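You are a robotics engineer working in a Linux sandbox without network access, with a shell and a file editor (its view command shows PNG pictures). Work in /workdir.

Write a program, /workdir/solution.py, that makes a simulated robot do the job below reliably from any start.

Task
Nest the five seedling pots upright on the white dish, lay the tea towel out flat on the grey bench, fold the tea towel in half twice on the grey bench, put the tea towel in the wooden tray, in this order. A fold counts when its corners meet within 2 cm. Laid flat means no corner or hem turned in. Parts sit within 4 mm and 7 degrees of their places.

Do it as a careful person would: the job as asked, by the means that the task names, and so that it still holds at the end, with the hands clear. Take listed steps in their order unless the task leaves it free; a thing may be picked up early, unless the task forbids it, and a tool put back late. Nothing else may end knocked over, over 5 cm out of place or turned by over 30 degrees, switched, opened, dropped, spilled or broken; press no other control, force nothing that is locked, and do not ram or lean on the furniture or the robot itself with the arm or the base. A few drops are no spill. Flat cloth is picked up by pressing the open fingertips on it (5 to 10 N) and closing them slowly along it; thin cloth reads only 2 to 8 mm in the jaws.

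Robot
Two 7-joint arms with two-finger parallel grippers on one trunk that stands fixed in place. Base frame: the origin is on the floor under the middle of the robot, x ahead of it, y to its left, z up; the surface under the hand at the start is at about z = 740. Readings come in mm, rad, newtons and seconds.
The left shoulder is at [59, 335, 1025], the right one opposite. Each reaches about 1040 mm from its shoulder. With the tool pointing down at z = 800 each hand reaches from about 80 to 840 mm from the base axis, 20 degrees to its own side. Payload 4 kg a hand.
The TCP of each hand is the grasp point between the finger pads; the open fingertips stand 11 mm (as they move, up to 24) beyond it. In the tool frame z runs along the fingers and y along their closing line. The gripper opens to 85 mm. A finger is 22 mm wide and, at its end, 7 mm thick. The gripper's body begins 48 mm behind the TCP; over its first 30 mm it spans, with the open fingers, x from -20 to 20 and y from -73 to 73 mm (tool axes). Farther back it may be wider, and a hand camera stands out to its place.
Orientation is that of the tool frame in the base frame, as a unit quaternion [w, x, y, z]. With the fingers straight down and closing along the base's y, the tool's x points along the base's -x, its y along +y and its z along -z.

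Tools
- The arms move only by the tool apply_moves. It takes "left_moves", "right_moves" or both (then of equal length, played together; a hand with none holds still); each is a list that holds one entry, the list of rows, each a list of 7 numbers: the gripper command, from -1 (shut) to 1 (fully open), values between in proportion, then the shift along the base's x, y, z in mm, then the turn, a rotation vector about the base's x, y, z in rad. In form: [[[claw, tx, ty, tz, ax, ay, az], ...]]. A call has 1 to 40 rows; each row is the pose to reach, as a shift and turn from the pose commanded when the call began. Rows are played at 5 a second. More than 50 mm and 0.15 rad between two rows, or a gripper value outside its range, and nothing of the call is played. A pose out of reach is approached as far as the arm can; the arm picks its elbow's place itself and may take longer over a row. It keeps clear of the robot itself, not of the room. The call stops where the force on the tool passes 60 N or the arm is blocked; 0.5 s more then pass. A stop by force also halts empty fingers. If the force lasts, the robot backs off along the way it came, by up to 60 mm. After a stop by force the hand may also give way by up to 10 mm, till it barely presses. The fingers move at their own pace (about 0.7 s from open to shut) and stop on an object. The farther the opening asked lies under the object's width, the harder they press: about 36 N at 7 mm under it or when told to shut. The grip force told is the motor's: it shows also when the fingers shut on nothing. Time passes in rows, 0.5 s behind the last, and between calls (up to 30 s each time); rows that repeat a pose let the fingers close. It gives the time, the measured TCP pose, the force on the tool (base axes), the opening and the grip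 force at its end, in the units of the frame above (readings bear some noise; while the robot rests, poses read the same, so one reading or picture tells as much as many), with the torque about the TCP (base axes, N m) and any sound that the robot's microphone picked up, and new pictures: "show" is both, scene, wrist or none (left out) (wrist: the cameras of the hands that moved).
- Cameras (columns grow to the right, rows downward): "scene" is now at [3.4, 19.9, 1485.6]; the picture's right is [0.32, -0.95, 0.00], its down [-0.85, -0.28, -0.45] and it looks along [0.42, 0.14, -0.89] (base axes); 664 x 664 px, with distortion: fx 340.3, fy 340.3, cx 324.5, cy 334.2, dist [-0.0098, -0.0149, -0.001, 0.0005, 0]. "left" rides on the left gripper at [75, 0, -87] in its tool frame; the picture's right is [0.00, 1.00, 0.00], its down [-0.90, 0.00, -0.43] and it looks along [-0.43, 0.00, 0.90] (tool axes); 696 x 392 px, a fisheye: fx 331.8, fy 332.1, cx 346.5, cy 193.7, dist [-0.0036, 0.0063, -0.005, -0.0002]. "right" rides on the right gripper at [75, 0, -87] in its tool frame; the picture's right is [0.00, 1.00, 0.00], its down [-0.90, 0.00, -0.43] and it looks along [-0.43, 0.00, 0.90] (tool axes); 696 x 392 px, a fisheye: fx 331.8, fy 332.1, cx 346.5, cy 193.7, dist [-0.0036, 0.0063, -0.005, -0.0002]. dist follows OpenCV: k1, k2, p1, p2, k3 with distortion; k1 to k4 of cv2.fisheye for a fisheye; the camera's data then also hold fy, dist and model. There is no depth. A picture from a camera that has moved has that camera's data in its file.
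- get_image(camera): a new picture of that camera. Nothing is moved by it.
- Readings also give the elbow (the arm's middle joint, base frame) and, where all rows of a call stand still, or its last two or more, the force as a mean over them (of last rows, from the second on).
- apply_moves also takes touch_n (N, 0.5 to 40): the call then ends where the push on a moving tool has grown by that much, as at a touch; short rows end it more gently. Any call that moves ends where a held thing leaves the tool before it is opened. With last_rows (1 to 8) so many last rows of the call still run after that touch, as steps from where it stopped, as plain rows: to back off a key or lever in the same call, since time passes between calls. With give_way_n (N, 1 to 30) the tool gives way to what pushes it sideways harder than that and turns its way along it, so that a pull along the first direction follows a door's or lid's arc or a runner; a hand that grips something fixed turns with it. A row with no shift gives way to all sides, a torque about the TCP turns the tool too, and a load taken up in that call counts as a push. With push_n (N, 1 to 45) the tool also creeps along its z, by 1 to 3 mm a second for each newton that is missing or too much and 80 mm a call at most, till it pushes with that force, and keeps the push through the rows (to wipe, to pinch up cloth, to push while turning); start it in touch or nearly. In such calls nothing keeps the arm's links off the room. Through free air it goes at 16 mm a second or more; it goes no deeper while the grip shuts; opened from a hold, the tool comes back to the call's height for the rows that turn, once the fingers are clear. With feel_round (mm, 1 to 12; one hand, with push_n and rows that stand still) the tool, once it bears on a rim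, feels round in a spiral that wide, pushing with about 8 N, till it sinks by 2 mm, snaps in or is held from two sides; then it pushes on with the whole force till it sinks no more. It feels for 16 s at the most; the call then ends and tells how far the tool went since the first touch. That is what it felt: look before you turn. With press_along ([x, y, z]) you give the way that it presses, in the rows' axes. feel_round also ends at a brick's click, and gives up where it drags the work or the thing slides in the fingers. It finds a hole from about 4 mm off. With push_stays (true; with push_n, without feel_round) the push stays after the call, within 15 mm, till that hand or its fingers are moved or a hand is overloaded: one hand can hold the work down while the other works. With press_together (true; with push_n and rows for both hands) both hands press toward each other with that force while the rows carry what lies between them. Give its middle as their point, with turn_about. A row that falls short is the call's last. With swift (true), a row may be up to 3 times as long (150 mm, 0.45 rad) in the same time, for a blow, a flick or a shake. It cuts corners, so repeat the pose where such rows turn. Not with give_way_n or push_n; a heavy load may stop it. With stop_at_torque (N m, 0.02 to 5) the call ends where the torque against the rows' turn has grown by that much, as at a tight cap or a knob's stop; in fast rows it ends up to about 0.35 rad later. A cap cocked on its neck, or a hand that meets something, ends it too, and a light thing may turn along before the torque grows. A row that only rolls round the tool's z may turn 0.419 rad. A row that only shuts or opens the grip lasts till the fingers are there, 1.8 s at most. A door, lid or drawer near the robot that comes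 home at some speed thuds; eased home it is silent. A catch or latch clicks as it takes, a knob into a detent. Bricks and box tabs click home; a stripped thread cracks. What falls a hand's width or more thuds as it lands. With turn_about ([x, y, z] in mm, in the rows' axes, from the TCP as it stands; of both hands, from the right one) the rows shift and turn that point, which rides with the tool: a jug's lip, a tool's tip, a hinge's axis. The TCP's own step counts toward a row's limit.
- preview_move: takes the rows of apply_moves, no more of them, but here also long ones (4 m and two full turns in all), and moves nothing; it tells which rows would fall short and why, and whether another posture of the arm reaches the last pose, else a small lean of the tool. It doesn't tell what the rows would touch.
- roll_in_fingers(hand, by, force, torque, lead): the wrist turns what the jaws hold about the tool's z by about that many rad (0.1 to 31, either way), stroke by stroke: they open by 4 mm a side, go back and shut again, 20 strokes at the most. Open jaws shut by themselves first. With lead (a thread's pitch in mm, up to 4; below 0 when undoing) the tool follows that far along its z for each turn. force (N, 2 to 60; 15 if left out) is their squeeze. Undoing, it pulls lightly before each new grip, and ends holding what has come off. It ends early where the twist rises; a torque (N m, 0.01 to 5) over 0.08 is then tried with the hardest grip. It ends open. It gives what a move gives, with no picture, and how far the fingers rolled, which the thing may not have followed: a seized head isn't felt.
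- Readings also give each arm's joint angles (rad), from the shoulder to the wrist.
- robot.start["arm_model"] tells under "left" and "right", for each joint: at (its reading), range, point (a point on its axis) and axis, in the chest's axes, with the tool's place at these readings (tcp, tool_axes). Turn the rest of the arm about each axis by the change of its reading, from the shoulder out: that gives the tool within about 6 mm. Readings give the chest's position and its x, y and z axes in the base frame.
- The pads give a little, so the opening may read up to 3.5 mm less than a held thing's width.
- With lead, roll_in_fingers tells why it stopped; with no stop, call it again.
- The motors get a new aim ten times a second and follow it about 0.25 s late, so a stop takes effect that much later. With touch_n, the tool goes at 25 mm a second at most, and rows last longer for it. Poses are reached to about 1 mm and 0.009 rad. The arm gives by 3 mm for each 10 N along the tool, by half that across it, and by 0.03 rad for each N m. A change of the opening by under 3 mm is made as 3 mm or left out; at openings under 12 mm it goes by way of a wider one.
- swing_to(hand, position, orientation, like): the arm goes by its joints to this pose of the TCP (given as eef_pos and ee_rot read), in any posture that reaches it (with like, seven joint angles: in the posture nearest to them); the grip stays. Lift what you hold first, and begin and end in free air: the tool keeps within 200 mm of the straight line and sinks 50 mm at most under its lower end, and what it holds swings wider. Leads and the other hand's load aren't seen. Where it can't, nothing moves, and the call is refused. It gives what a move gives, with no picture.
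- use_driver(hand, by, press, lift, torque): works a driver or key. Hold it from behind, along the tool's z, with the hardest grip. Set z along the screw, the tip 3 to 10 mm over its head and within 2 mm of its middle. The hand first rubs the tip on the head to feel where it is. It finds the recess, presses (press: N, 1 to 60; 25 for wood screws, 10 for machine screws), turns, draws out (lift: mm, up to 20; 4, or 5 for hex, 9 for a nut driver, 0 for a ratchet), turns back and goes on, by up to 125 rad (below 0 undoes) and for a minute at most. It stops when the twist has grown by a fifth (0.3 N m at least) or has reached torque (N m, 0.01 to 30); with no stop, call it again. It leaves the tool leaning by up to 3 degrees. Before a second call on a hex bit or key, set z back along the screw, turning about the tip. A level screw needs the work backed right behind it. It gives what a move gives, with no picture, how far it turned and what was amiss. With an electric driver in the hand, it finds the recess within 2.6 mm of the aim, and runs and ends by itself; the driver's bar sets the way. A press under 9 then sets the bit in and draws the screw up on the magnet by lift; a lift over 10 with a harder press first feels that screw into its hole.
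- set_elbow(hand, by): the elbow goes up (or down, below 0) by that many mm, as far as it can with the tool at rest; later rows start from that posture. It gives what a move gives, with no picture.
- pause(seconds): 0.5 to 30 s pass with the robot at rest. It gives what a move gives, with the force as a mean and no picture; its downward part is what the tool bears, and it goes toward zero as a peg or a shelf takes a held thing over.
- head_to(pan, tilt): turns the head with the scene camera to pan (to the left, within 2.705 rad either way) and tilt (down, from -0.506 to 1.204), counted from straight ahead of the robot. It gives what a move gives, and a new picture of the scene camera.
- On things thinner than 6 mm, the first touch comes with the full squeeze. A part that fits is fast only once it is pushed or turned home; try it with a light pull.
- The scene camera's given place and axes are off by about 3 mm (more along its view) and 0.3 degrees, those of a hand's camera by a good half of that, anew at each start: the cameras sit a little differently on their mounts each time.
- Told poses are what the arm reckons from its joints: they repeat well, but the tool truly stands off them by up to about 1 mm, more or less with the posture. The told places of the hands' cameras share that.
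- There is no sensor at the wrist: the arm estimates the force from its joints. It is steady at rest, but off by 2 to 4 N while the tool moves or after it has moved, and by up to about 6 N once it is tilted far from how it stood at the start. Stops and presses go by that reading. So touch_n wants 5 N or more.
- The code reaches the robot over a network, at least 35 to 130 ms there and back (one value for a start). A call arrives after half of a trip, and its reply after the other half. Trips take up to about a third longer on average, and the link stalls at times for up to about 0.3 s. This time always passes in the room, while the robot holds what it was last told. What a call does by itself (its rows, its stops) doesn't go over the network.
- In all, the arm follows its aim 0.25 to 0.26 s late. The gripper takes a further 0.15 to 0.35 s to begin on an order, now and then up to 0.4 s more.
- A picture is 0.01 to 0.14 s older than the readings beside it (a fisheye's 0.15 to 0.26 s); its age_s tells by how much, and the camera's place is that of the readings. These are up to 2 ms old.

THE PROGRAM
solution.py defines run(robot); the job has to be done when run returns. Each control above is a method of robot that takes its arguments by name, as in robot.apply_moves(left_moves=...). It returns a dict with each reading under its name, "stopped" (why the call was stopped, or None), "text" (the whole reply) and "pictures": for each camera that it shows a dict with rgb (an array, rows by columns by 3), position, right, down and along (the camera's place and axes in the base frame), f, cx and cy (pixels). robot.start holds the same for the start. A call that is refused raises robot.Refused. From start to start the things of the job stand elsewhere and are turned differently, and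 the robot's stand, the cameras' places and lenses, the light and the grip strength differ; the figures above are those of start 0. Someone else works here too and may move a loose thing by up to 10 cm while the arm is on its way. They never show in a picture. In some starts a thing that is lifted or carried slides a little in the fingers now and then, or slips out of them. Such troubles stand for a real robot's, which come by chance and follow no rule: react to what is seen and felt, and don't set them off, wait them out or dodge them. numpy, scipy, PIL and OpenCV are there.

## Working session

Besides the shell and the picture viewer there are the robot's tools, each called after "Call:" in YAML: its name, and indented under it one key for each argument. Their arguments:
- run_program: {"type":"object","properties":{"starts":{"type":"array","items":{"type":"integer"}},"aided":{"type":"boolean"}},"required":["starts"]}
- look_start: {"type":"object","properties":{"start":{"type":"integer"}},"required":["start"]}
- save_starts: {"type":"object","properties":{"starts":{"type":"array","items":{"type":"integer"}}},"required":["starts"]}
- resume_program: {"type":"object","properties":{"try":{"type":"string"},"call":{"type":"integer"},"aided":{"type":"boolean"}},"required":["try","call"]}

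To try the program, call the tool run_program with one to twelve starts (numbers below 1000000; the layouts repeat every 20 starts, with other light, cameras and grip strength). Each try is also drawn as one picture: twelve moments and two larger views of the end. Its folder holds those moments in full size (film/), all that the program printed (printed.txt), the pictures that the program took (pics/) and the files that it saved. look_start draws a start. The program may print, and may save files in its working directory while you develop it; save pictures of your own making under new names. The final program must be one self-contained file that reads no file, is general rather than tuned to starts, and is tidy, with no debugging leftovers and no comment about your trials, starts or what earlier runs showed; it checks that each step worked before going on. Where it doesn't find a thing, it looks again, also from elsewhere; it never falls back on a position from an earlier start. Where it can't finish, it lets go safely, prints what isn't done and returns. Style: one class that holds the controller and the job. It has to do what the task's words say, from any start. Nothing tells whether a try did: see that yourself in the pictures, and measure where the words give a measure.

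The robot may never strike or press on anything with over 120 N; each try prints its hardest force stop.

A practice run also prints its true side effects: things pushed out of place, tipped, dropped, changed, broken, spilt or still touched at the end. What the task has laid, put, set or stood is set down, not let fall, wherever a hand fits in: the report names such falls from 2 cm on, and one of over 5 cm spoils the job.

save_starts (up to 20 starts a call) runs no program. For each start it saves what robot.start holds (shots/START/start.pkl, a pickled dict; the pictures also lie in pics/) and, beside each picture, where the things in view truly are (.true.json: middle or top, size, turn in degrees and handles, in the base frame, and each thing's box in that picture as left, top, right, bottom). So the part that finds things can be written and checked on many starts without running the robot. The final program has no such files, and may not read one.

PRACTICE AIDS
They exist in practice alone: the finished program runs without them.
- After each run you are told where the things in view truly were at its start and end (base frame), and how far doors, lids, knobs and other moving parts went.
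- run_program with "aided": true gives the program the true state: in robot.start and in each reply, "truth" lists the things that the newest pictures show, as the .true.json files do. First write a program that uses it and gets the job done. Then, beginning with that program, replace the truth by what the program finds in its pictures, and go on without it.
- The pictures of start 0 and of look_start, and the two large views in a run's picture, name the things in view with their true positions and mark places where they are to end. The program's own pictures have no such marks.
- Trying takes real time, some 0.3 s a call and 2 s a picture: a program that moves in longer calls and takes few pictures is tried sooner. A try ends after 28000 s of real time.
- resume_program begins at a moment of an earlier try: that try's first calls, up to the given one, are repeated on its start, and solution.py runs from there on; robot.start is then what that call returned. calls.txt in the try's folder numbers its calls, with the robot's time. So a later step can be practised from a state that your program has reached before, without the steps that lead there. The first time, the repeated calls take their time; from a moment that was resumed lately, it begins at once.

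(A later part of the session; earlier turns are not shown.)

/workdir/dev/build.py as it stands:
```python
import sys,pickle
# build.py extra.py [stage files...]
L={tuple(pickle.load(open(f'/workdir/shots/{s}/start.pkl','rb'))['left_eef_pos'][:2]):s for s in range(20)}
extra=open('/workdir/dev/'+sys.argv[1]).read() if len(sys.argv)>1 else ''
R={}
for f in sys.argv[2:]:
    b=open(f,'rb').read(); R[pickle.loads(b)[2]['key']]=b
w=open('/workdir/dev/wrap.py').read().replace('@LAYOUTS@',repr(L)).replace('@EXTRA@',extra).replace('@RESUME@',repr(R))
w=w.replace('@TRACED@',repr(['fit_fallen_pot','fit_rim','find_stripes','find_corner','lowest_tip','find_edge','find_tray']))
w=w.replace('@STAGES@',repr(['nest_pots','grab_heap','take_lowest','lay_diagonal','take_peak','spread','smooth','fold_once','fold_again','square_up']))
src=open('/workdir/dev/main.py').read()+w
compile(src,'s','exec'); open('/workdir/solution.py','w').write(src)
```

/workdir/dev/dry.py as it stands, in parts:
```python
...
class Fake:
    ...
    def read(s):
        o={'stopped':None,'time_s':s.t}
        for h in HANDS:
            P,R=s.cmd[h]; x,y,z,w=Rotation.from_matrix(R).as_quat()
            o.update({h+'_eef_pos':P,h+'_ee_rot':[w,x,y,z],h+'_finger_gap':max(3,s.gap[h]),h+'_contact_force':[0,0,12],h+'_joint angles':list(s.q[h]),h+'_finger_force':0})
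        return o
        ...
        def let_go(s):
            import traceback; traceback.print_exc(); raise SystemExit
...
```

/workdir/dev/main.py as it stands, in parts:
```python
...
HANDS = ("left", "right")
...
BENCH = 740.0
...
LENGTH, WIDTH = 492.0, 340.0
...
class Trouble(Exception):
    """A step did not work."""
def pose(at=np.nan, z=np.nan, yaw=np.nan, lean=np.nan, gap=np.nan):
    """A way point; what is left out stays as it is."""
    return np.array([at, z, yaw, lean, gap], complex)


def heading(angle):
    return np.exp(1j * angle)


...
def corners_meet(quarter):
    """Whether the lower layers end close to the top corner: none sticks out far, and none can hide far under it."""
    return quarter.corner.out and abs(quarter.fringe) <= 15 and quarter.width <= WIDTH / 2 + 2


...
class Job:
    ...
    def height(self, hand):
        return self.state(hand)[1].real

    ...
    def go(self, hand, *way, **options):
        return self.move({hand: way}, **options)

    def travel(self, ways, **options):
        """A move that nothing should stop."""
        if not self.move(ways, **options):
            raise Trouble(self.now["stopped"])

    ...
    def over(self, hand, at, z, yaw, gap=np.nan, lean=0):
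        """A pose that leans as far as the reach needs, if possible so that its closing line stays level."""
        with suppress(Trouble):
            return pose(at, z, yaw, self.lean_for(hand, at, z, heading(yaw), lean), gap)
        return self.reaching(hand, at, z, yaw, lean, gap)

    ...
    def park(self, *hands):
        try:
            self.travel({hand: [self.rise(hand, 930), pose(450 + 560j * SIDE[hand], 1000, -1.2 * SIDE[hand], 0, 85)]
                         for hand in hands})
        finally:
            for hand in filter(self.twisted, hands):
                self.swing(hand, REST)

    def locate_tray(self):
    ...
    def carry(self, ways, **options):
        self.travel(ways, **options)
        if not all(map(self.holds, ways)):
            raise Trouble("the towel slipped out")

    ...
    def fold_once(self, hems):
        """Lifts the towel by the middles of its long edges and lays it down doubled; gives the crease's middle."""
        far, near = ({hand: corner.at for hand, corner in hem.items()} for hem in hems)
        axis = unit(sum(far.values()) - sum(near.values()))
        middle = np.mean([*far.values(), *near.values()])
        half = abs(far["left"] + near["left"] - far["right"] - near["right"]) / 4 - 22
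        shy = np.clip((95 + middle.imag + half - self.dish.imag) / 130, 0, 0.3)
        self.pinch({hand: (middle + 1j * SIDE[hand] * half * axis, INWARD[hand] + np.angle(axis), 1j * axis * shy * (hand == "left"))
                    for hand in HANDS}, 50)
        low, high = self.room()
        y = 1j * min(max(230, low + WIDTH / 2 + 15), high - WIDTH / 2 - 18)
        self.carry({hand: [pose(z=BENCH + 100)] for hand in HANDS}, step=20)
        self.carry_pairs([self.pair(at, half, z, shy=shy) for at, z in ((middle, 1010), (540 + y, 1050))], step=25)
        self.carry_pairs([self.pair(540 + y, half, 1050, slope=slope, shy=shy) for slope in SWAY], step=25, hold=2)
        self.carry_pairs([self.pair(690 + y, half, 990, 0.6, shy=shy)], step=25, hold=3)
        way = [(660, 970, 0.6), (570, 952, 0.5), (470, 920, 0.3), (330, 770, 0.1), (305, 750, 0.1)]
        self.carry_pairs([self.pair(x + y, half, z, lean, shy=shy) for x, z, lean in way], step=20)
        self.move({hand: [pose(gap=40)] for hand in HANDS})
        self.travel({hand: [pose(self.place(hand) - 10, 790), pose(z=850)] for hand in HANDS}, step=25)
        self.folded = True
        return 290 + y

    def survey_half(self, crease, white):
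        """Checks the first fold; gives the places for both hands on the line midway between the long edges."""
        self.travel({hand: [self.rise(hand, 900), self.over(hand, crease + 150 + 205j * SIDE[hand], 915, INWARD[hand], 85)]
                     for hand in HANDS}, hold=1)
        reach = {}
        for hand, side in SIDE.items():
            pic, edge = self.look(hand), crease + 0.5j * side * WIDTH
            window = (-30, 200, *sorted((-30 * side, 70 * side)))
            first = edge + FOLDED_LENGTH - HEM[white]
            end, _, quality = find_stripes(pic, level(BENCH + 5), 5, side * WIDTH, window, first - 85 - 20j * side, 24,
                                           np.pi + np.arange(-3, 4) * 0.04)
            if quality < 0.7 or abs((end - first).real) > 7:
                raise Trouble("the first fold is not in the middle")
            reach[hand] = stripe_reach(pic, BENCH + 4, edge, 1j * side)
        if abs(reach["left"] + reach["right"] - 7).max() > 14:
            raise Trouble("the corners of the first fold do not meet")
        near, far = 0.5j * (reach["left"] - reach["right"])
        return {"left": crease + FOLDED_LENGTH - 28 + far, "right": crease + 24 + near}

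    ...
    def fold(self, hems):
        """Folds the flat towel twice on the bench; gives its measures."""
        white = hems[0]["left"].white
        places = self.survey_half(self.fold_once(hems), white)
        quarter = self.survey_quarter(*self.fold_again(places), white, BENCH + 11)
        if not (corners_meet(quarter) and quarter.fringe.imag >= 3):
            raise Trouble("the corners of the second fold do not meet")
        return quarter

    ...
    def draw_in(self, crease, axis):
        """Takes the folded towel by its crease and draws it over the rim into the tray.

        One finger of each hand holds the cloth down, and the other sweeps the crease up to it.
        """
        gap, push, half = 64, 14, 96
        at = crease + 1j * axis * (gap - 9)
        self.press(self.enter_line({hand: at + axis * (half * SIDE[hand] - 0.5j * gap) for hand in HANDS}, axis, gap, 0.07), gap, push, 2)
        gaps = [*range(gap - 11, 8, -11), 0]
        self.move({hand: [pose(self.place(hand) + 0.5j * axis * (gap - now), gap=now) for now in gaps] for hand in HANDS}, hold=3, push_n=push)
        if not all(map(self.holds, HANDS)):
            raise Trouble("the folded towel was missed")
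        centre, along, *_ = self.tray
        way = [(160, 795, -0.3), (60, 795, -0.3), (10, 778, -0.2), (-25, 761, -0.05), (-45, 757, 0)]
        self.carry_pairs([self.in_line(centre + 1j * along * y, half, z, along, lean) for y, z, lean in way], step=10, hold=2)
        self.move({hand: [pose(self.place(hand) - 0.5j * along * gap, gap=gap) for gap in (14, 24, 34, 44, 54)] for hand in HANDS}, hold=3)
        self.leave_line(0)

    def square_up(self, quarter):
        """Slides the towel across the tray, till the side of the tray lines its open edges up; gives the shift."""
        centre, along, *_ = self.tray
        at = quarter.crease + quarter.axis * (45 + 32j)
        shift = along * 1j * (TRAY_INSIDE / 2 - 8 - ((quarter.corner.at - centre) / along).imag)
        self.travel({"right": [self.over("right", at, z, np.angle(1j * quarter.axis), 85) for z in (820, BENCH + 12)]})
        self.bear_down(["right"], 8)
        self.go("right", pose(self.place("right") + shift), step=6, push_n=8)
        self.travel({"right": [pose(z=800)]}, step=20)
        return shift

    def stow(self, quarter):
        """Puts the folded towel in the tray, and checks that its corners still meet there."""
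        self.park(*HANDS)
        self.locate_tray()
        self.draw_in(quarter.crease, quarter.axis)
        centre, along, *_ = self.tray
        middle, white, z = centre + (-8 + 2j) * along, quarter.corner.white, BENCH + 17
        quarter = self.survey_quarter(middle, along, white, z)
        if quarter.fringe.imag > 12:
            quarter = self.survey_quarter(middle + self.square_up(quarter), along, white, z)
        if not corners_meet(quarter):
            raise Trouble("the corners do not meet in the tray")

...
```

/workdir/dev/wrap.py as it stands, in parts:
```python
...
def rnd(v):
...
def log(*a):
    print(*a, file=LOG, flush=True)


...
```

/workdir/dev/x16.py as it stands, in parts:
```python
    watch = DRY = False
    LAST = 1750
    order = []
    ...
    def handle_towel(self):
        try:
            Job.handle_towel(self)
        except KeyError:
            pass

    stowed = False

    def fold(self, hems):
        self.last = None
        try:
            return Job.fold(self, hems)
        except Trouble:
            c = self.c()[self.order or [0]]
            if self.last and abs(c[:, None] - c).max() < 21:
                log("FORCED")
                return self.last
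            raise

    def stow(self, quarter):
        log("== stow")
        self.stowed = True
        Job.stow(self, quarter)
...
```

```bash
cd /workdir && cat dev/wrap.py | head -150; ls runs | grep ^031; grep -h -E "RES3|== stow|SUCCESS|find_tray" runs/031_*/log.txt | grep -B1 -A3 "== stow" | cut -c1-230 | head -120
```

```text
# ---------------------------------------------------------------- development harness
import inspect, json, pickle, time, traceback

LAYOUTS = @LAYOUTS@
T0 = time.time()
LOG = open("log.txt", "w")


def rnd(v):
    if isinstance(v, (tuple, list)):
        return "(" + ", ".join(rnd(x) for x in v) + ")"
    if isinstance(v, np.ndarray):
        return rnd(v.tolist()) if v.ndim else rnd(v.item())
    if isinstance(v, complex):
        return f"{v.real:.1f}{v.imag:+.1f}j" if abs(v) > 1.01 or v == 0 else f"<{np.degrees(np.angle(v)):.1f}"
    if isinstance(v, (float, np.floating)):
        return f"{v:.2f}" if abs(v) < 10 else f"{v:.1f}"
    return str(v)[:60]


def log(*a):
    print(*a, file=LOG, flush=True)


def traced(f):
    def g(*a, **k):
        out = f(*a, **k)
        log("     ", f.__name__, "->", rnd(out))
        return out
    return g


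for _n in @TRACED@:
    if _n in globals():
        globals()[_n] = traced(globals()[_n])


def where():
    skip = ("where", "play", "move", "go", "travel", "carry", "carry_pairs", "look", "g", "<dictcomp>", "<listcomp>", "<genexpr>", "overview", "pinch", "<lambda>", "press", "press_in_line")
    f = inspect.currentframe()
    while f.f_code.co_name in skip:
        f = f.f_back
    return f"{f.f_code.co_name}_{f.f_lineno}"


class Counter:
    def __init__(self, robot):
        self.robot, self.start, self.Refused, self.n = robot, robot.start, robot.Refused, 0

    def __getattr__(self, name):
        def call(**k):
            self.n += 1
            return getattr(self.robot, name)(**k)
        return call


def staged(name):
    def g(self, *a):
        log(f"== {name}{rnd(a)[:40]} after call {self.robot.n}")
        return getattr(Job, name)(self, *a)
    return g


class Dev(Job):
    def __init__(self, robot):
        super().__init__(Counter(robot))
        self.layout = LAYOUTS[min(LAYOUTS, key=lambda k: abs(np.array(k) - robot.start["left_eef_pos"][:2]).sum())]
        self.shots, self.calls, self.truth = 0, 0, []

    def play(self, rows, options):
        try:
            ok = super().play(rows, options)
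        except Trouble as t:
            log("TROUBLE", where(), t, self.now.get("stopped"))
            raise
        s = self.now
        log(f"{s['time_s']:.0f}s/{time.time()-T0:.0f} {where()}", *[
            f"| {h[0]} {rnd(self.place(h))} z{self.height(h):.1f} F{s[h+'_contact_force']} gap {s[h+'_finger_gap']} gf {s[h+'_finger_force']:.0f} J{np.round(s[h+'_joint angles'],1).tolist()}".replace(", ", ",")
            + (f" MISS {self.miss({h: rows[-1][h]}):.0f}" if self.miss({h: rows[-1][h]}) > 8 and not options else "")
            for h in rows[0]], ("STOP " + s["stopped"][:90]) if s["stopped"] else "")
        return ok

    def look(self, camera):
        r = self.robot.get_image(camera=camera)
        pic = r["pictures"][camera]
        self.shots += 1
        self.truth = r.get("truth") or []
        name = f"s{self.shots:03d}_{where()}_{camera}"
        keep = {k: v for k, v in self.now.items() if k not in ("pictures", "text", "arm_model", "truth")}
        pickle.dump({"pic": pic, "truth": self.truth, "state": keep}, open(name + ".pkl", "wb"))
        t = [t for t in self.truth if t["name"] == "tea towel"]
        if t:
            self.own = np.array(t[0]["own_corners"])
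        log("   ", name, *([np.array(t[0]["own_corners"]).astype(int).tolist(), "open", t[0].get("lies_open")] if t and "pot" not in name else []))
        return with_layers(pic)

@EXTRA@

for _n in @STAGES@:
    if hasattr(Job, _n) and _n not in vars(Dev):
        setattr(Dev, _n, staged(_n))
RESUME = @RESUME@


def run(robot):
    job = Dev(robot)
    try:
        key = min(RESUME, key=lambda k: abs(np.array(k) - [*robot.start["left_eef_pos"], *robot.start["right_eef_pos"]]).sum()) if RESUME and robot.start["time_s"] > 0 else None
        if key:
            name, args, state, job.robot.n = pickle.loads(RESUME[key])
            vars(job).update(state)
            log("resumed at", name, job.robot.n, "time", robot.start["time_s"])
            job.resumed(name, args)
        else:
            job.work()
    except Exception:
        log(traceback.format_exc())
        print(traceback.format_exc()[-300:])
        job.look("scene")
031_start200
031_start201
031_start203
031_start204
031_start208
031_start210
031_start212
031_start213
031_start214
031_start216
031_start217
031_start219
      find_tray -> (480.9-184.7j, <19.0, 310.2, 235.9)
== stow
      find_tray -> (480.8-184.7j, <19.0, 310.2, 235.9)
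== survey_quarter RES3 472.6-185.5j <19.0
RES3 spread 20.0 (-11.0+15.0j, 5.0+10.0j, 8.0+9.0j) z [759 755 754 747] B fringe 0.0+11.0j w 156.0 out True MEET T err 2.6-1.3j T 134.5+63.6j
--
      find_tray -> (480.9-184.7j, <19.2, 310.4, 235.9)
== stow
      find_tray -> (480.9-184.7j, <19.0, 310.4, 235.7)
== survey_quarter RES3 472.7-185.4j <19.0
RES3 spread 20.6 (-15.0+14.0j, -5.0+17.0j, -4.0+17.0j) z [758 762 754 747] B fringe 0.0+14.0j w 152.0 out True MEET T err 2.9-2.2j T 135.9+54.2j
--
      find_tray -> (465.4-203.6j, <21.3, 314.6, 237.5)
== stow
      find_tray -> (465.2-202.7j, <21.4, 314.6, 235.6)
== survey_quarter RES3 457.0-203.8j <21.4
RES3 spread 10.8 (-1.0-1.0j, -8.0-2.0j, -8.0+7.0j) z [757 751 749 747] B fringe 0.0+5.0j w 151.0 out True MEET T err 2.9-2.0j T 130.0+75.3j
--
      find_tray -> (465.1-202.5j, <21.3, 315.3, 235.2)
== stow
      find_tray -> (465.4-203.3j, <21.4, 314.6, 236.7)
== survey_quarter RES3 457.2-204.3j <21.4
RES3 spread 21.6 (-12.0+18.0j, -0.0+2.0j, -5.0+16.0j) z [756 751 751 747] W fringe 0.0+17.0j w 155.0 out True no T err <-141.6 T 125.9+76.5j
--
      find_tray -> (409.9-27.5j, <14.6, 315.5, 218.3)
== stow
      find_tray -> (409.8-27.3j, <14.7, 315.4, 219.7)
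== survey_quarter RES3 401.6-27.4j <14.7
RES3 spread 11.0 (-3.0+6.0j, 4.0+9.0j, 4.0+10.0j) z [758 774 773 770] B fringe 1.0+2.0j w 151.0 out True MEET T err -1.3+0.1j T 118.5+66.7j
--
      find_tray -> (426.2-55.6j, <19.7, 318.2, 228.6)
== stow
      find_tray -> (427.7-59.0j, <21.0, 314.3, 235.6)
== survey_quarter RES3 419.5-60.0j <21.0
RES3 spread 19.7 (-5.0-1.0j, -5.0+14.0j, -6.0+18.0j) z [758 755 753 752] W fringe 0.0+12.0j w 157.0 out True MEET T err 0.7-4.1j T 121.4+78.3j
--
      find_tray -> (402.7-217.1j, <3.2, 314.7, 236.6)
== stow
      find_tray -> (402.7-217.1j, <3.2, 314.7, 236.8)
== survey_quarter RES3 394.6-215.5j <3.2
RES3 spread 33.1 (-7.0+13.0j, -12.0+31.0j, -8.0+25.0j) z [757 755 750 747] B fringe 0.0+28.0j w 143.0 out True no T err 1.3-1.1j T 130.9+65.2j
--
      find_tray -> (402.3-220.8j, <3.8, 315.0, 236.8)
== stow
      find_tray -> (402.4-220.7j, <3.9, 314.8, 237.0)
== survey_quarter RES3 394.3-219.2j <3.9
RES3 spread 8.54 (-5.0+6.0j, -1.0+6.0j, 4.0+8.0j) z [788 794 792 791] W fringe <89.9 w 136.0 out True MEET T err -4.5-14.4j T 106.7+62.9j
--
      find_tray -> (391.5-270.1j, <-4.0, 315.7, 236.8)
== stow
      find_tray -> (391.5-270.1j, <-4.0, 315.8, 236.9)
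== survey_quarter RES3 383.6-267.5j <-4.0
RES3 spread 146.4 (-79.0+76.0j, -112.0+94.0j, -21.0+24.0j) z [747 786 762 747] B fringe 0.0+20.0j w 108.0 out True no T err <-154.9 T 143.2+49.0j
--
      find_tray -> (486.3-121.8j, <11.5, 314.5, 234.5)
== stow
      find_tray -> (486.5-121.7j, <11.3, 315.0, 234.2)
== survey_quarter RES3 478.3-121.3j <11.3
RES3 spread 19.6 (0.0+5.0j, 2.0+16.0j, 9.0+18.0j) z [753 752 754 747] W fringe 1.0+15.0j w 148.0 out True no T err 1.2-2.5j T 130.9+68.1j
--
      find_tray -> (486.3-121.9j, <11.4, 314.4, 234.3)
== stow
      find_tray -> (486.3-121.8j, <11.5, 314.6, 234.4)
== survey_quarter RES3 478.0-121.5j <11.5
RES3 spread 19.2 (-15.0+12.0j, -8.0+14.0j, -4.0+16.0j) z [755 760 751 749] W fringe 0.0+17.0j w 153.0 out True no T err <-112.1 T 122.7+76.3j
--
      find_tray -> (451.4-134.3j, <15.9, 316.2, 237.1)
== stow
      find_tray -> (451.2-134.4j, <15.9, 315.9, 237.1)
== survey_quarter RES3 443.0-134.6j <15.9
RES3 spread 9.22 (-1.0+7.0j, 4.0+5.0j, 8.0+5.0j) z [759 755 751 747] B fringe 3.0+11.0j w 145.0 out True MEET T err 0.5-1.2j T 127.5+67.2j
--
      find_tray -> (410.7-191.0j, <-25.6, 314.9, 222.7)
== stow
      find_tray -> (410.7-192.4j, <-25.0, 314.7, 224.5)
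== survey_quarter RES3 404.3-187.2j <-25.0
RES3 spread 20.0 (-8.0+18.0j, -4.0+17.0j, -5.0+18.0j) z [753 752 750 747] B fringe 0.0+13.0j w 154.0 out True MEET T err 0.8-4.8j T 139.0+57.1j
--
      find_tray -> (410.7-192.4j, <-25.0, 314.7, 224.5)
== stow
      find_tray -> (410.9-192.1j, <-24.8, 315.0, 224.5)
== survey_quarter RES3 404.5-186.9j <-24.8
RES3 spread 29.1 (-6.0-1.0j, -11.0+26.0j, -10.0+27.0j) z [755 752 751 749] W fringe 0.0+21.0j w 147.0 out True no T err 1.5-6.1j T 119.8+66.6j
--
      find_tray -> (410.9-192.1j, <-24.8, 315.0, 224.5)
== stow
      find_tray -> (410.4-193.2j, <-25.0, 314.6, 224.5)
== survey_quarter RES3 404.0-188.0j <-25.0
RES3 spread 20.9 (-3.0+21.0j, -4.0+19.0j, 0.0+18.0j) z [764 756 754 747] B fringe 0.0+19.0j w 148.0 out True no T err 0.3-3.2j T 128.7+57.9j
--
      find_tray -> (479.4-169.6j, <-22.9, 318.6, 232.3)
== stow
      find_tray -> (479.5-169.5j, <-22.7, 318.3, 232.6)
== survey_quarter RES3 472.9-164.5j <-22.7
RES3 spread 36.1 (-5.0+21.0j, -16.0+32.0j, -11.0+31.0j) z [751 752 750 747] B fringe 0.0+28.0j w 133.0 out True no T err -2.0+1.3j T 130.3+55.1j
--
      find_tray -> (478.5-171.4j, <-22.4, 317.7, 232.1)
== stow
      find_tray -> (478.4-171.4j, <-22.3, 318.1, 232.5)
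== survey_quarter RES3 471.8-166.5j <-22.3
RES3 spread 26.9 (2.0-5.0j, -3.0+11.0j, -3.0-16.0j) z [763 761 749 752] B shape
--
      find_tray -> (416.6-225.8j, <-26.6, 313.9, 231.7)
== stow
      find_tray -> (416.6-225.8j, <-26.6, 313.9, 231.7)
== survey_quarter RES3 410.3-220.4j <-26.6
RES3 spread 19.4 (-0.0+19.0j, -5.0+19.0j, -0.0+19.0j) z [762 755 751 748] W fringe 0.0+18.0j w 148.0 out True no T err -4.9+0.3j T 120.6+64.7j
--
      find_tray -> (414.0-232.0j, <-26.6, 313.0, 230.8)
== stow
      find_tray -> (414.0-232.0j, <-26.6, 313.0, 232.6)
== survey_quarter RES3 407.7-226.6j <-26.6
RES3 spread 21.5 (0.0-3.0j, -1.0+18.0j, -2.0+17.0j) z [777 774 760 757] W fringe 0.0+13.0j w 156.0 out True MEET T err -17.0-2.2j T 143.9+64.1j
```

```bash
cd /workdir && cat > /tmp/g.py <<'E'
import re,glob,numpy as np
for d in sorted(glob.glob('runs/031_*')):
    L=open(d+'/log.txt').read().splitlines()
    for i,l in enumerate(L):
        if l=='== stow':
            res2=[x for x in L[:i] if x.startswith('RES2')][-1]
            t=[x for x in L[i:i+12] if 'find_tray' in x][0]
            m=re.search(r'\((.*?j), <(.*?), (.*?), (.*?)\)',t); c=complex(m[1]); a=np.exp(1j*np.radians(float(m[2])))
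            p=[x for x in L[i:i+25] if ' bear_down' in x][0]
            hs=[complex(x) for x in re.findall(r'\| [lr] (\S+j)',p)]
            res3=[x for x in L[i:i+60] if x.startswith('RES3')][:2]
            # tcp centre = crease + (gap-9-gap/2) = crease+23
            print(d[-3:],np.round([((h-c)/a).imag-117.5-23 for h in hs]),res2[5:75],'|',[r[5:60] for r in res3])
E
python /tmp/g.py
```

```text
201 [55. 80.] spread 18.6 (-8.0+17.0j, -10.0+15.0j, -8.0+8.0j) z [751 748 746 741] B | ['spread 20.0 (-11.0+15.0j, 5.0+10.0j, 8.0+9.0j) z [759 7']
201 [67. 83.] spread 19.0 (-19.0+4.0j, -1.0+9.0j, -2.0-6.0j) z [758 756 746 741] B f | ['spread 20.6 (-15.0+14.0j, -5.0+17.0j, -4.0+17.0j) z [75', 'spread 19.9 (-16.0+12.0j, -5.0+16.0j, -4.0+15.0j) z [75']
203 [53. 78.] spread 18.2 (-9.0+6.0j, -17.0+7.0j, -17.0+4.0j) z [753 745 744 741] B  | ['spread 10.8 (-1.0-1.0j, -8.0-2.0j, -8.0+7.0j) z [757 75']
203 [49. 78.] spread 19.8 (-10.0+17.0j, -0.0+7.0j, -0.0+3.0j) z [751 744 745 741] W  | ['spread 21.6 (-12.0+18.0j, -0.0+2.0j, -5.0+16.0j) z [756', 'spread 18.4 (-12.0+14.0j, -0.0+8.0j, -5.0+14.0j) z [766']
208 [44. 82.] spread 13.0 (-1.0+6.0j, 2.0+13.0j, 2.0+2.0j) z [752 751 746 744] B fri | ['spread 11.0 (-3.0+6.0j, 4.0+9.0j, 4.0+10.0j) z [758 774']
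208 [50. 86.] spread 11.7 (-7.0-4.0j, 1.0+3.0j, 2.0-9.0j) z [753 749 749 746] W frin | ['spread 19.7 (-5.0-1.0j, -5.0+14.0j, -6.0+18.0j) z [758 ']
210 [65. 68.] spread 9.43 (-2.0+1.0j, -5.0+2.0j, -0.0-6.0j) z [748 747 744 741] B fr | ['spread 33.1 (-7.0+13.0j, -12.0+31.0j, -8.0+25.0j) z [75', 'spread 24.4 (-8.0+9.0j, -13.0+21.0j, -9.0+21.0j) z [757']
210 [55. 85.] spread 12.6 (-3.0+12.0j, -3.0+9.0j, -1.0+3.0j) z [751 744 743 741] W f | ['spread 8.54 (-5.0+6.0j, -1.0+6.0j, 4.0+8.0j) z [788 794']
210 [79. 63.] spread 118.1 (-85.0+82.0j, -79.0+10.0j, -21.0+15.0j) z [741 757 741 74 | ['spread 146.4 (-79.0+76.0j, -112.0+94.0j, -21.0+24.0j) z', 'spread 120.4 (-82.0+4.0j, -106.0+57.0j, -24.0+22.0j) z ']
212 [57. 72.] spread 11.7 (-5.0+11.0j, -4.0+8.0j, 2.0+4.0j) z [747 745 743 741] W fr | ['spread 19.6 (0.0+5.0j, 2.0+16.0j, 9.0+18.0j) z [753 752', 'spread 13.9 (-1.0+5.0j, 3.0+11.0j, 9.0+10.0j) z [754 75']
212 [51. 67.] spread 12.8 (-9.0+9.0j, -6.0+4.0j, -5.0+1.0j) z [750 751 743 742] W fr | ['spread 19.2 (-15.0+12.0j, -8.0+14.0j, -4.0+16.0j) z [75', 'spread 17.1 (-14.0+9.0j, -6.0+8.0j, -1.0+8.0j) z [757 7']
213 [57. 81.] spread 12.6 (-2.0+13.0j, -1.0+10.0j, 2.0+6.0j) z [754 748 743 741] B f | ['spread 9.22 (-1.0+7.0j, 4.0+5.0j, 8.0+5.0j) z [759 755 ']
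214 [83. 49.] spread 13.3 (-7.0+12.0j, -1.0+7.0j, -3.0+4.0j) z [748 746 744 741] B f | ['spread 20.0 (-8.0+18.0j, -4.0+17.0j, -5.0+18.0j) z [753', 'spread 13.2 (-7.0+11.0j, -5.0+11.0j, -6.0+10.0j) z [754']
214 [67. 49.] spread 14.3 (-3.0+9.0j, 1.0+9.0j, 4.0-4.0j) z [752 750 747 746] W frin | ['spread 29.1 (-6.0-1.0j, -11.0+26.0j, -10.0+27.0j) z [75', 'spread 9.49 (-5.0-2.0j, -6.0+7.0j, -6.0+7.0j) z [766 76']
214 [75. 44.] spread 16.0 (-3.0+16.0j, -2.0+9.0j, 3.0+3.0j) z [758 747 747 741] B fr | ['spread 20.9 (-3.0+21.0j, -4.0+19.0j, 0.0+18.0j) z [764 ', 'spread 10.8 (-1.0+11.0j, -1.0+11.0j, 3.0+9.0j) z [765 7']
216 [78. 46.] spread 19.1 (-0.0+13.0j, -7.0+18.0j, -1.0+9.0j) z [748 749 743 741] B  | ['spread 36.1 (-5.0+21.0j, -16.0+32.0j, -11.0+31.0j) z [7', 'spread 16.3 (-7.0+11.0j, -15.0+6.0j, -10.0+5.0j) z [763']
216 [61. 52.] spread 23.3 (-1.0+1.0j, -10.0+21.0j, 0.0+0.0j) z [762 757 745 741] B f | ['spread 26.9 (2.0-5.0j, -3.0+11.0j, -3.0-16.0j) z [763 7']
219 [72. 47.] spread 17.7 (5.0+11.0j, -0.0+18.0j, 5.0+15.0j) z [758 749 746 742] W f | ['spread 19.4 (-0.0+19.0j, -5.0+19.0j, -0.0+19.0j) z [762', 'spread 4.47 (4.0+2.0j, -1.0+2.0j, 2.0+2.0j) z [764 753 ']
219 [58.  5.] spread 22.5 (-2.0-4.0j, -19.0+9.0j, -22.0+1.0j) z [749 747 743 741] W  | ['spread 21.5 (0.0-3.0j, -1.0+18.0j, -2.0+17.0j) z [777 7', 'spread 20.6 (1.0-4.0j, -0.0+17.0j, -2.0+15.0j) z [773 7']
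```

```bash
cd /workdir && python - <<'E'
s=open('dev/main.py').read()
def rep(a,b):
    global s
    assert s.count(a)==1,a
    s=s.replace(a,b)
rep('''        gap, push, half = 64, 14, 96
        at = crease + 1j * axis * (gap - 9)
''','''        gap, push, half = 64, 14, 96
        centre, along, _, width = self.tray
        if min(((crease + side * half * axis - centre) / along).imag for side in (1, -1)) < width / 2 + 30:
            raise Trouble("the folded towel lies too close to the tray")
        at = crease + 1j * axis * (gap - 9)
''')
rep('''        if not all(map(self.holds, HANDS)):
            raise Trouble("the folded towel was missed")
        centre, along, *_ = self.tray
        way = [(160, 795, -0.3), (60, 795, -0.3), (10, 778, -0.2), (-25, 761, -0.05), (-45, 757, 0)]
''','''        self.carry({hand: [pose(z=BENCH + 30)] for hand in HANDS}, step=10)
        way = [(165, 812, -0.3), (60, 812, -0.3), (10, 785, -0.2), (-25, 761, -0.05), (-45, 754, 0)]
''')
rep('''    def square_up(self, quarter):''','''    def check_tray(self):
        """Slides the tray back by its far side if the towel has dragged it along."""
        centre, along, *_ = self.tray
        self.park("right")
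        self.locate_tray()
        now, axis, _, width = self.tray
        if abs(now - centre) < 20:
            self.tray = centre, along, *self.tray[2:]
            return
        start, end = (at - 1j * way * (width / 2 - 4) for at, way in ((now, axis), (centre, along)))
        self.travel({"right": [self.over("right", start, z, np.angle(axis), 50) for z in (900, BENCH + 50)]})
        self.go("right", pose(z=BENCH + 16), step=5, touch_n=8)
        self.go("right", pose(gap=0))
        self.go("right", self.over("right", end, self.height("right"), np.angle(along)), step=6)
        self.go("right", pose(gap=40))
        raise Trouble("the towel dragged the tray")

    def square_up(self, quarter):''')
rep('''        self.draw_in(quarter.crease, quarter.axis)
        centre''','''        self.draw_in(quarter.crease, quarter.axis)
        self.check_tray()
        centre''')
rep('''        middle = np.mean([*far.values(), *near.values()])
''','''        middle = np.mean([*far.values(), *near.values()]) + 2 * axis
''')
rep('''        near, far = 0.5j * (reach["left"] - reach["right"])
''','''        near, far = 0.5j * (reach["left"] - reach["right"] - 3)
''')
rep("abs(quarter.fringe) <= 15 and quarter.width <= WIDTH / 2 + 2","abs(quarter.fringe) <= 15.5 and quarter.width <= WIDTH / 2 + 3.5")
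rep("        if not (corners_meet(quarter) and quarter.fringe.imag >= 3):","        if not corners_meet(quarter):")
open('dev/main.py','w').write(s)
E
grep -h -E "^RES[12]" runs/031_*/log.txt | cut -c1-220
```

```text
RES1 False (0.0+3.0j, 3.0-1.0j) top (532.0+23.0j, 534.0+365.0j) pass
RES2 spread 18.6 (-8.0+17.0j, -10.0+15.0j, -8.0+8.0j) z [751 748 746 741] B fringe 0.0+14.0j w 155.0 out True MEET T err 3.1-0.7j T 124.3+79.8j
RES1 False (0.0-9.0j, 9.0-11.0j) top (536.0+18.0j, 535.0+364.0j) pass
RES2 spread 21.1 (-6.0+11.0j, 9.0+10.0j, 14.0+5.0j) z [747 749 748 745] B fringe 12.0+12.0j w 160.0 out True no T err 3.8-0.0j T 101.9+83.9j
RES1 False (0.0+4.0j, 5.0+1.0j) top (534.0+21.0j, 532.0+363.0j) pass
RES2 spread 19.0 (-19.0+4.0j, -1.0+9.0j, -2.0-6.0j) z [758 756 746 741] B fringe 0.0+7.0j w 156.0 out True MEET T err 3.4-3.7j T 120.8+93.8j
RES1 False (5.0+2.0j, 3.0+3.0j) top (537.0+57.0j, 537.0+403.0j) pass
RES2 spread 18.2 (-9.0+6.0j, -17.0+7.0j, -17.0+4.0j) z [753 745 744 741] B fringe 0.0+7.0j w 163.0 out True MEET T err 2.0-1.3j T 117.9+90.4j
RES1 True (3.0-1.0j, 2.0-1.0j) top (535.0+55.0j, 536.0+402.0j) pass
RES2 spread 19.8 (-10.0+17.0j, -0.0+7.0j, -0.0+3.0j) z [751 744 745 741] W fringe 0.0+15.0j w 166.0 out True MEET T err -1.7-2.5j T 123.4+86.9j
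RES1 False (35.0+21.0j, 5.0+28.0j) top (535.0+56.0j, 536.0+404.0j) pass
RES2 spread 59.0 (-27.0+23.0j, -24.0+18.0j, 9.0-24.0j) z [749 745 743 749] B fringe 5.0+22.0j w 171.0 out True no T err <-18.3 T 108.9+95.0j
RES1 False (0.0+2.0j, 4.0+1.0j) top (535.0+60.0j, 534.0+404.0j) pass
RES2 spread 23.8 (-14.0+19.0j, -8.0+22.0j, -6.0+12.0j) z [745 746 742 741] B fringe 1.0+19.0j w 158.0 out True no T err 1.3+0.7j T 126.1+77.9j
RES1 True (1.0-8.0j, 9.0-11.0j) top (536.0+57.0j, 534.0+402.0j) pass
RES2 spread 25.6 (-9.0+18.0j, 1.0+5.0j, 6.0-3.0j) z [751 745 743 741] W fringe 0.0+18.0j w 166.0 out True no T err 0.5+1.9j T 117.9+84.3j
RES1 False (7.0-9.0j, 4.0-9.0j) top (535.0+54.0j, 536.0+400.0j) pass
RES2 spread 28.0 (-8.0+27.0j, -5.0+26.0j, 3.0+24.0j) z [751 747 742 741] B fringe 0.0+23.0j w 148.0 out True no T err 1.2-0.7j T 121.5+61.7j
RES1 False (2.0+2.0j, -3.0-1.0j) top (536.0+132.0j, 531.0+477.0j) pass
RES2 spread 13.0 (-1.0+6.0j, 2.0+13.0j, 2.0+2.0j) z [752 751 746 744] B fringe 0.0+11.0j w 170.0 out True MEET T err -1.5-3.2j T 121.7+90.7j
RES1 True (2.0+3.0j, 3.0+3.0j) top (533.0+118.0j, 536.0+465.0j) pass
RES2 spread 11.7 (-7.0-4.0j, 1.0+3.0j, 2.0-9.0j) z [753 749 749 746] W fringe <89.9 w 173.0 out True no T err 0.4-2.9j T 119.8+98.3j
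RES1 False (3.0+1.0j, 3.0+2.0j) top (536.0+58.0j, 536.0+405.0j) pass
RES2 spread 9.43 (-2.0+1.0j, -5.0+2.0j, -0.0-6.0j) z [748 747 744 741] B fringe 0.0+3.0j w 169.0 out True MEET T err 1.1-1.0j T 122.0+96.4j
RES1 True (3.0-1.0j, 1.0-2.0j) top (535.0+57.0j, 534.0+403.0j) pass
RES2 spread 12.6 (-3.0+12.0j, -3.0+9.0j, -1.0+3.0j) z [751 744 743 741] W fringe 0.0+9.0j w 164.0 out True MEET T err -2.8-2.0j T 125.5+85.3j
RES1 False (3.0-1.0j, 2.0-3.0j) top (535.0+56.0j, 534.0+401.0j) pass
RES2 spread 118.1 (-85.0+82.0j, -79.0+10.0j, -21.0+15.0j) z [741 757 741 741] B fringe 0.0+13.0j w 152.0 out True MEET T err 0.6-1.3j T 119.9+91.3j
RES1 True (6.0-4.0j, 3.0-3.0j) top (533.0+50.0j, 536.0+398.0j) pass
RES2 spread 11.7 (-5.0+11.0j, -4.0+8.0j, 2.0+4.0j) z [747 745 743 741] W fringe 0.0+10.0j w 163.0 out True MEET T err 2.1-2.0j T 120.2+86.3j
RES1 True (5.0+0.0j, 2.0+0.0j) top (535.0+56.0j, 533.0+401.0j) pass
RES2 spread 12.8 (-9.0+9.0j, -6.0+4.0j, -5.0+1.0j) z [750 751 743 742] W fringe 0.0+9.0j w 165.0 out True MEET T err <145.0 T 124.2+85.9j
RES1 True (2.0-7.0j, 3.0-5.0j) top (532.0+49.0j, 536.0+398.0j) pass
RES2 spread 37.3 (-4.0+13.0j, 28.0+13.0j, 34.0+11.0j) z [747 745 751 743] W shape
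RES1 False (5.0-5.0j, 2.0-1.0j) top (534.0+52.0j, 533.0+399.0j) pass
RES2 spread 12.6 (-2.0+13.0j, -1.0+10.0j, 2.0+6.0j) z [754 748 743 741] B fringe 1.0+15.0j w 155.0 out True no T err -0.1-3.0j T 115.9+80.3j
RES1 True (3.0-5.0j, -2.0-4.0j) top (537.0+54.0j, 531.0+401.0j) pass
RES2 spread 24.2 (6.0+5.0j, 11.0+21.0j, 16.0+18.0j) z [748 747 748 744] W fringe 7.0+25.0j w 140.0 out True no T err -5.2-3.0j T 114.3+71.3j
RES1 False (-3.0-11.0j, 2.0-8.0j) top (532.0+50.0j, 535.0+398.0j) pass
RES2 spread 46.0 (-16.0+34.0j, 9.0-1.0j, 12.0-2.0j) z [757 742 741 741] B fringe 1.0+27.0j w 170.0 out True no T err -1.2-2.0j T 114.5+88.8j
RES1 False (2.0+1.0j, 2.0-1.0j) top (534.0+33.0j, 535.0+378.0j) pass
RES2 spread 13.3 (-7.0+12.0j, -1.0+7.0j, -3.0+4.0j) z [748 746 744 741] B fringe 1.0+8.0j w 155.0 out True MEET T err 2.3-4.1j T 119.5+89.4j
RES1 True (9.0+3.0j, 0.0+2.0j) top (536.0+31.0j, 534.0+376.0j) pass
RES2 spread 14.3 (-3.0+9.0j, 1.0+9.0j, 4.0-4.0j) z [752 750 747 746] W fringe 0.0+6.0j w 169.0 out True MEET T err -0.6-6.0j T 118.5+93.2j
RES1 False (-1.0-7.0j, 6.0-12.0j) top (533.0+30.0j, 535.0+373.0j) pass
RES2 spread 16.0 (-3.0+16.0j, -2.0+9.0j, 3.0+3.0j) z [758 747 747 741] B fringe 1.0+14.0j w 157.0 out True MEET T err -0.5-2.4j T 119.3+84.8j
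RES1 False (1.0-6.0j, 1.0-5.0j) top (535.0+48.0j, 534.0+396.0j) pass
RES2 spread 19.1 (-0.0+13.0j, -7.0+18.0j, -1.0+9.0j) z [748 749 743 741] B fringe 0.0+15.0j w 145.0 out True MEET T err -2.8+2.1j T 129.5+72.3j
RES1 False (2.0+15.0j, 0.0+6.0j) top (528.0+58.0j, 533.0+396.0j) pass
RES2 spread 23.3 (-1.0+1.0j, -10.0+21.0j, 0.0+0.0j) z [762 757 745 741] B fringe 0.0+15.0j w 163.0 out True MEET T err -4.6+0.6j T 128.9+70.6j
RES1 True (1.0-6.0j, 1.0-6.0j) top (535.0+56.0j, 533.0+403.0j) pass
RES2 spread 17.7 (5.0+11.0j, -0.0+18.0j, 5.0+15.0j) z [758 749 746 742] W fringe 0.0+18.0j w 152.0 out True no T err -7.4+2.8j T 128.6+68.5j
RES1 False (1.0-5.0j, 3.0-5.0j) top (535.0+57.0j, 535.0+405.0j) pass
RES2 spread 25.0 (-3.0+19.0j, -7.0+24.0j, -3.0+19.0j) z [753 749 746 743] B fringe 3.0+22.0j w 150.0 out True no T err 1.2+0.1j T 123.7+69.2j
RES1 True (1.0+5.0j, -1.0+3.0j) top (534.0+63.0j, 532.0+409.0j) pass
RES2 spread 22.5 (-2.0-4.0j, -19.0+9.0j, -22.0+1.0j) z [749 747 743 741] W fringe 0.0+10.0j w 165.0 out True MEET T err -3.7+1.7j T 112.3+72.6j
```

```bash
cd /workdir && sed -i 's/near, far = 0.5j \* (reach\["left"\] - reach\["right"\] - 3)/near, far = 0.5j * (reach["left"] - reach["right"] - 5)/' dev/main.py && python - <<'E'
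s=open('dev/x16.py').read()
s=s.replace("LAST = 1750","LAST = 0").replace(".max() < 21:",".max() < 45:")
s=s.replace('''        except KeyError:
            pass
''','''        except KeyError:
            if self.now["time_s"] < 500:
                self.locate_tray()
                home = self.tray
                for goal in ((home[0] + 15 - 60j, home[1] * heading(0.15), *home[2:]), home):
                    self.tray = goal
                    log("== TRAYTEST goal", rnd(goal))
                    try:
                        self.check_tray()
                    except Trouble as t:
                        log("TRAYTEST", t)
                        Job.let_go(self)
                self.locate_tray()
                log("TRAYEND", rnd(self.tray), "home", rnd(home))

    def nest_pots(self):
        if self.dish is None:
            Job.nest_pots(self)
''')
open('dev/x18.py','w').write(s)
E
grep -m1 -B3 "== grab_heap" runs/031_*/log.txt | grep -o -E "^[^ ]*-[0-9]+s/[0-9]+" | awk 'NR%2' | head -12; python dev/dry.py x18.py 1 16 19 | grep -v " -[0-9]" | tail -30; python dev/build.py x18.py
```

```text
runs/031_start200/log.txt-108s/127
runs/031_start203/log.txt-106s/121
runs/031_start208/log.txt-282s/317
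runs/031_start212/log.txt-123s/132
runs/031_start214/log.txt-110s/124
runs/031_start217/log.txt-121s/138
1 time 364
16 time 368
    ('fold_again', 1145, 'clash fore/fore') 7.09
    ('fold_again', 1147, 'clash fore/fore') 0.77
    ('leave_line', 1130, 'clash back/camera') 14.86
    ('leave_line', 1132, 'clash back/camera') 5.67
    ('draw_in', 1179, 'clash fore/fore') 6.62
    ('draw_in', 1182, 'clash fore/fore') 0.42
    ('draw_in', 1184, 'clash back/camera') 0.17
    ('draw_in', 1185, 'clash back/camera') 0.24
19 time 367
    ('leave_line', 1130, 'clash back/camera') 12.14
    ('leave_line', 1132, 'clash back/camera') 1.08
    ('draw_in', 1184, 'clash back/camera') 2.74
    ('draw_in', 1185, 'clash back/camera') 5.24
    ('draw_in', 1185, 'right short') 2.77
    ('swing_to', 51, 'swing right') 1
```

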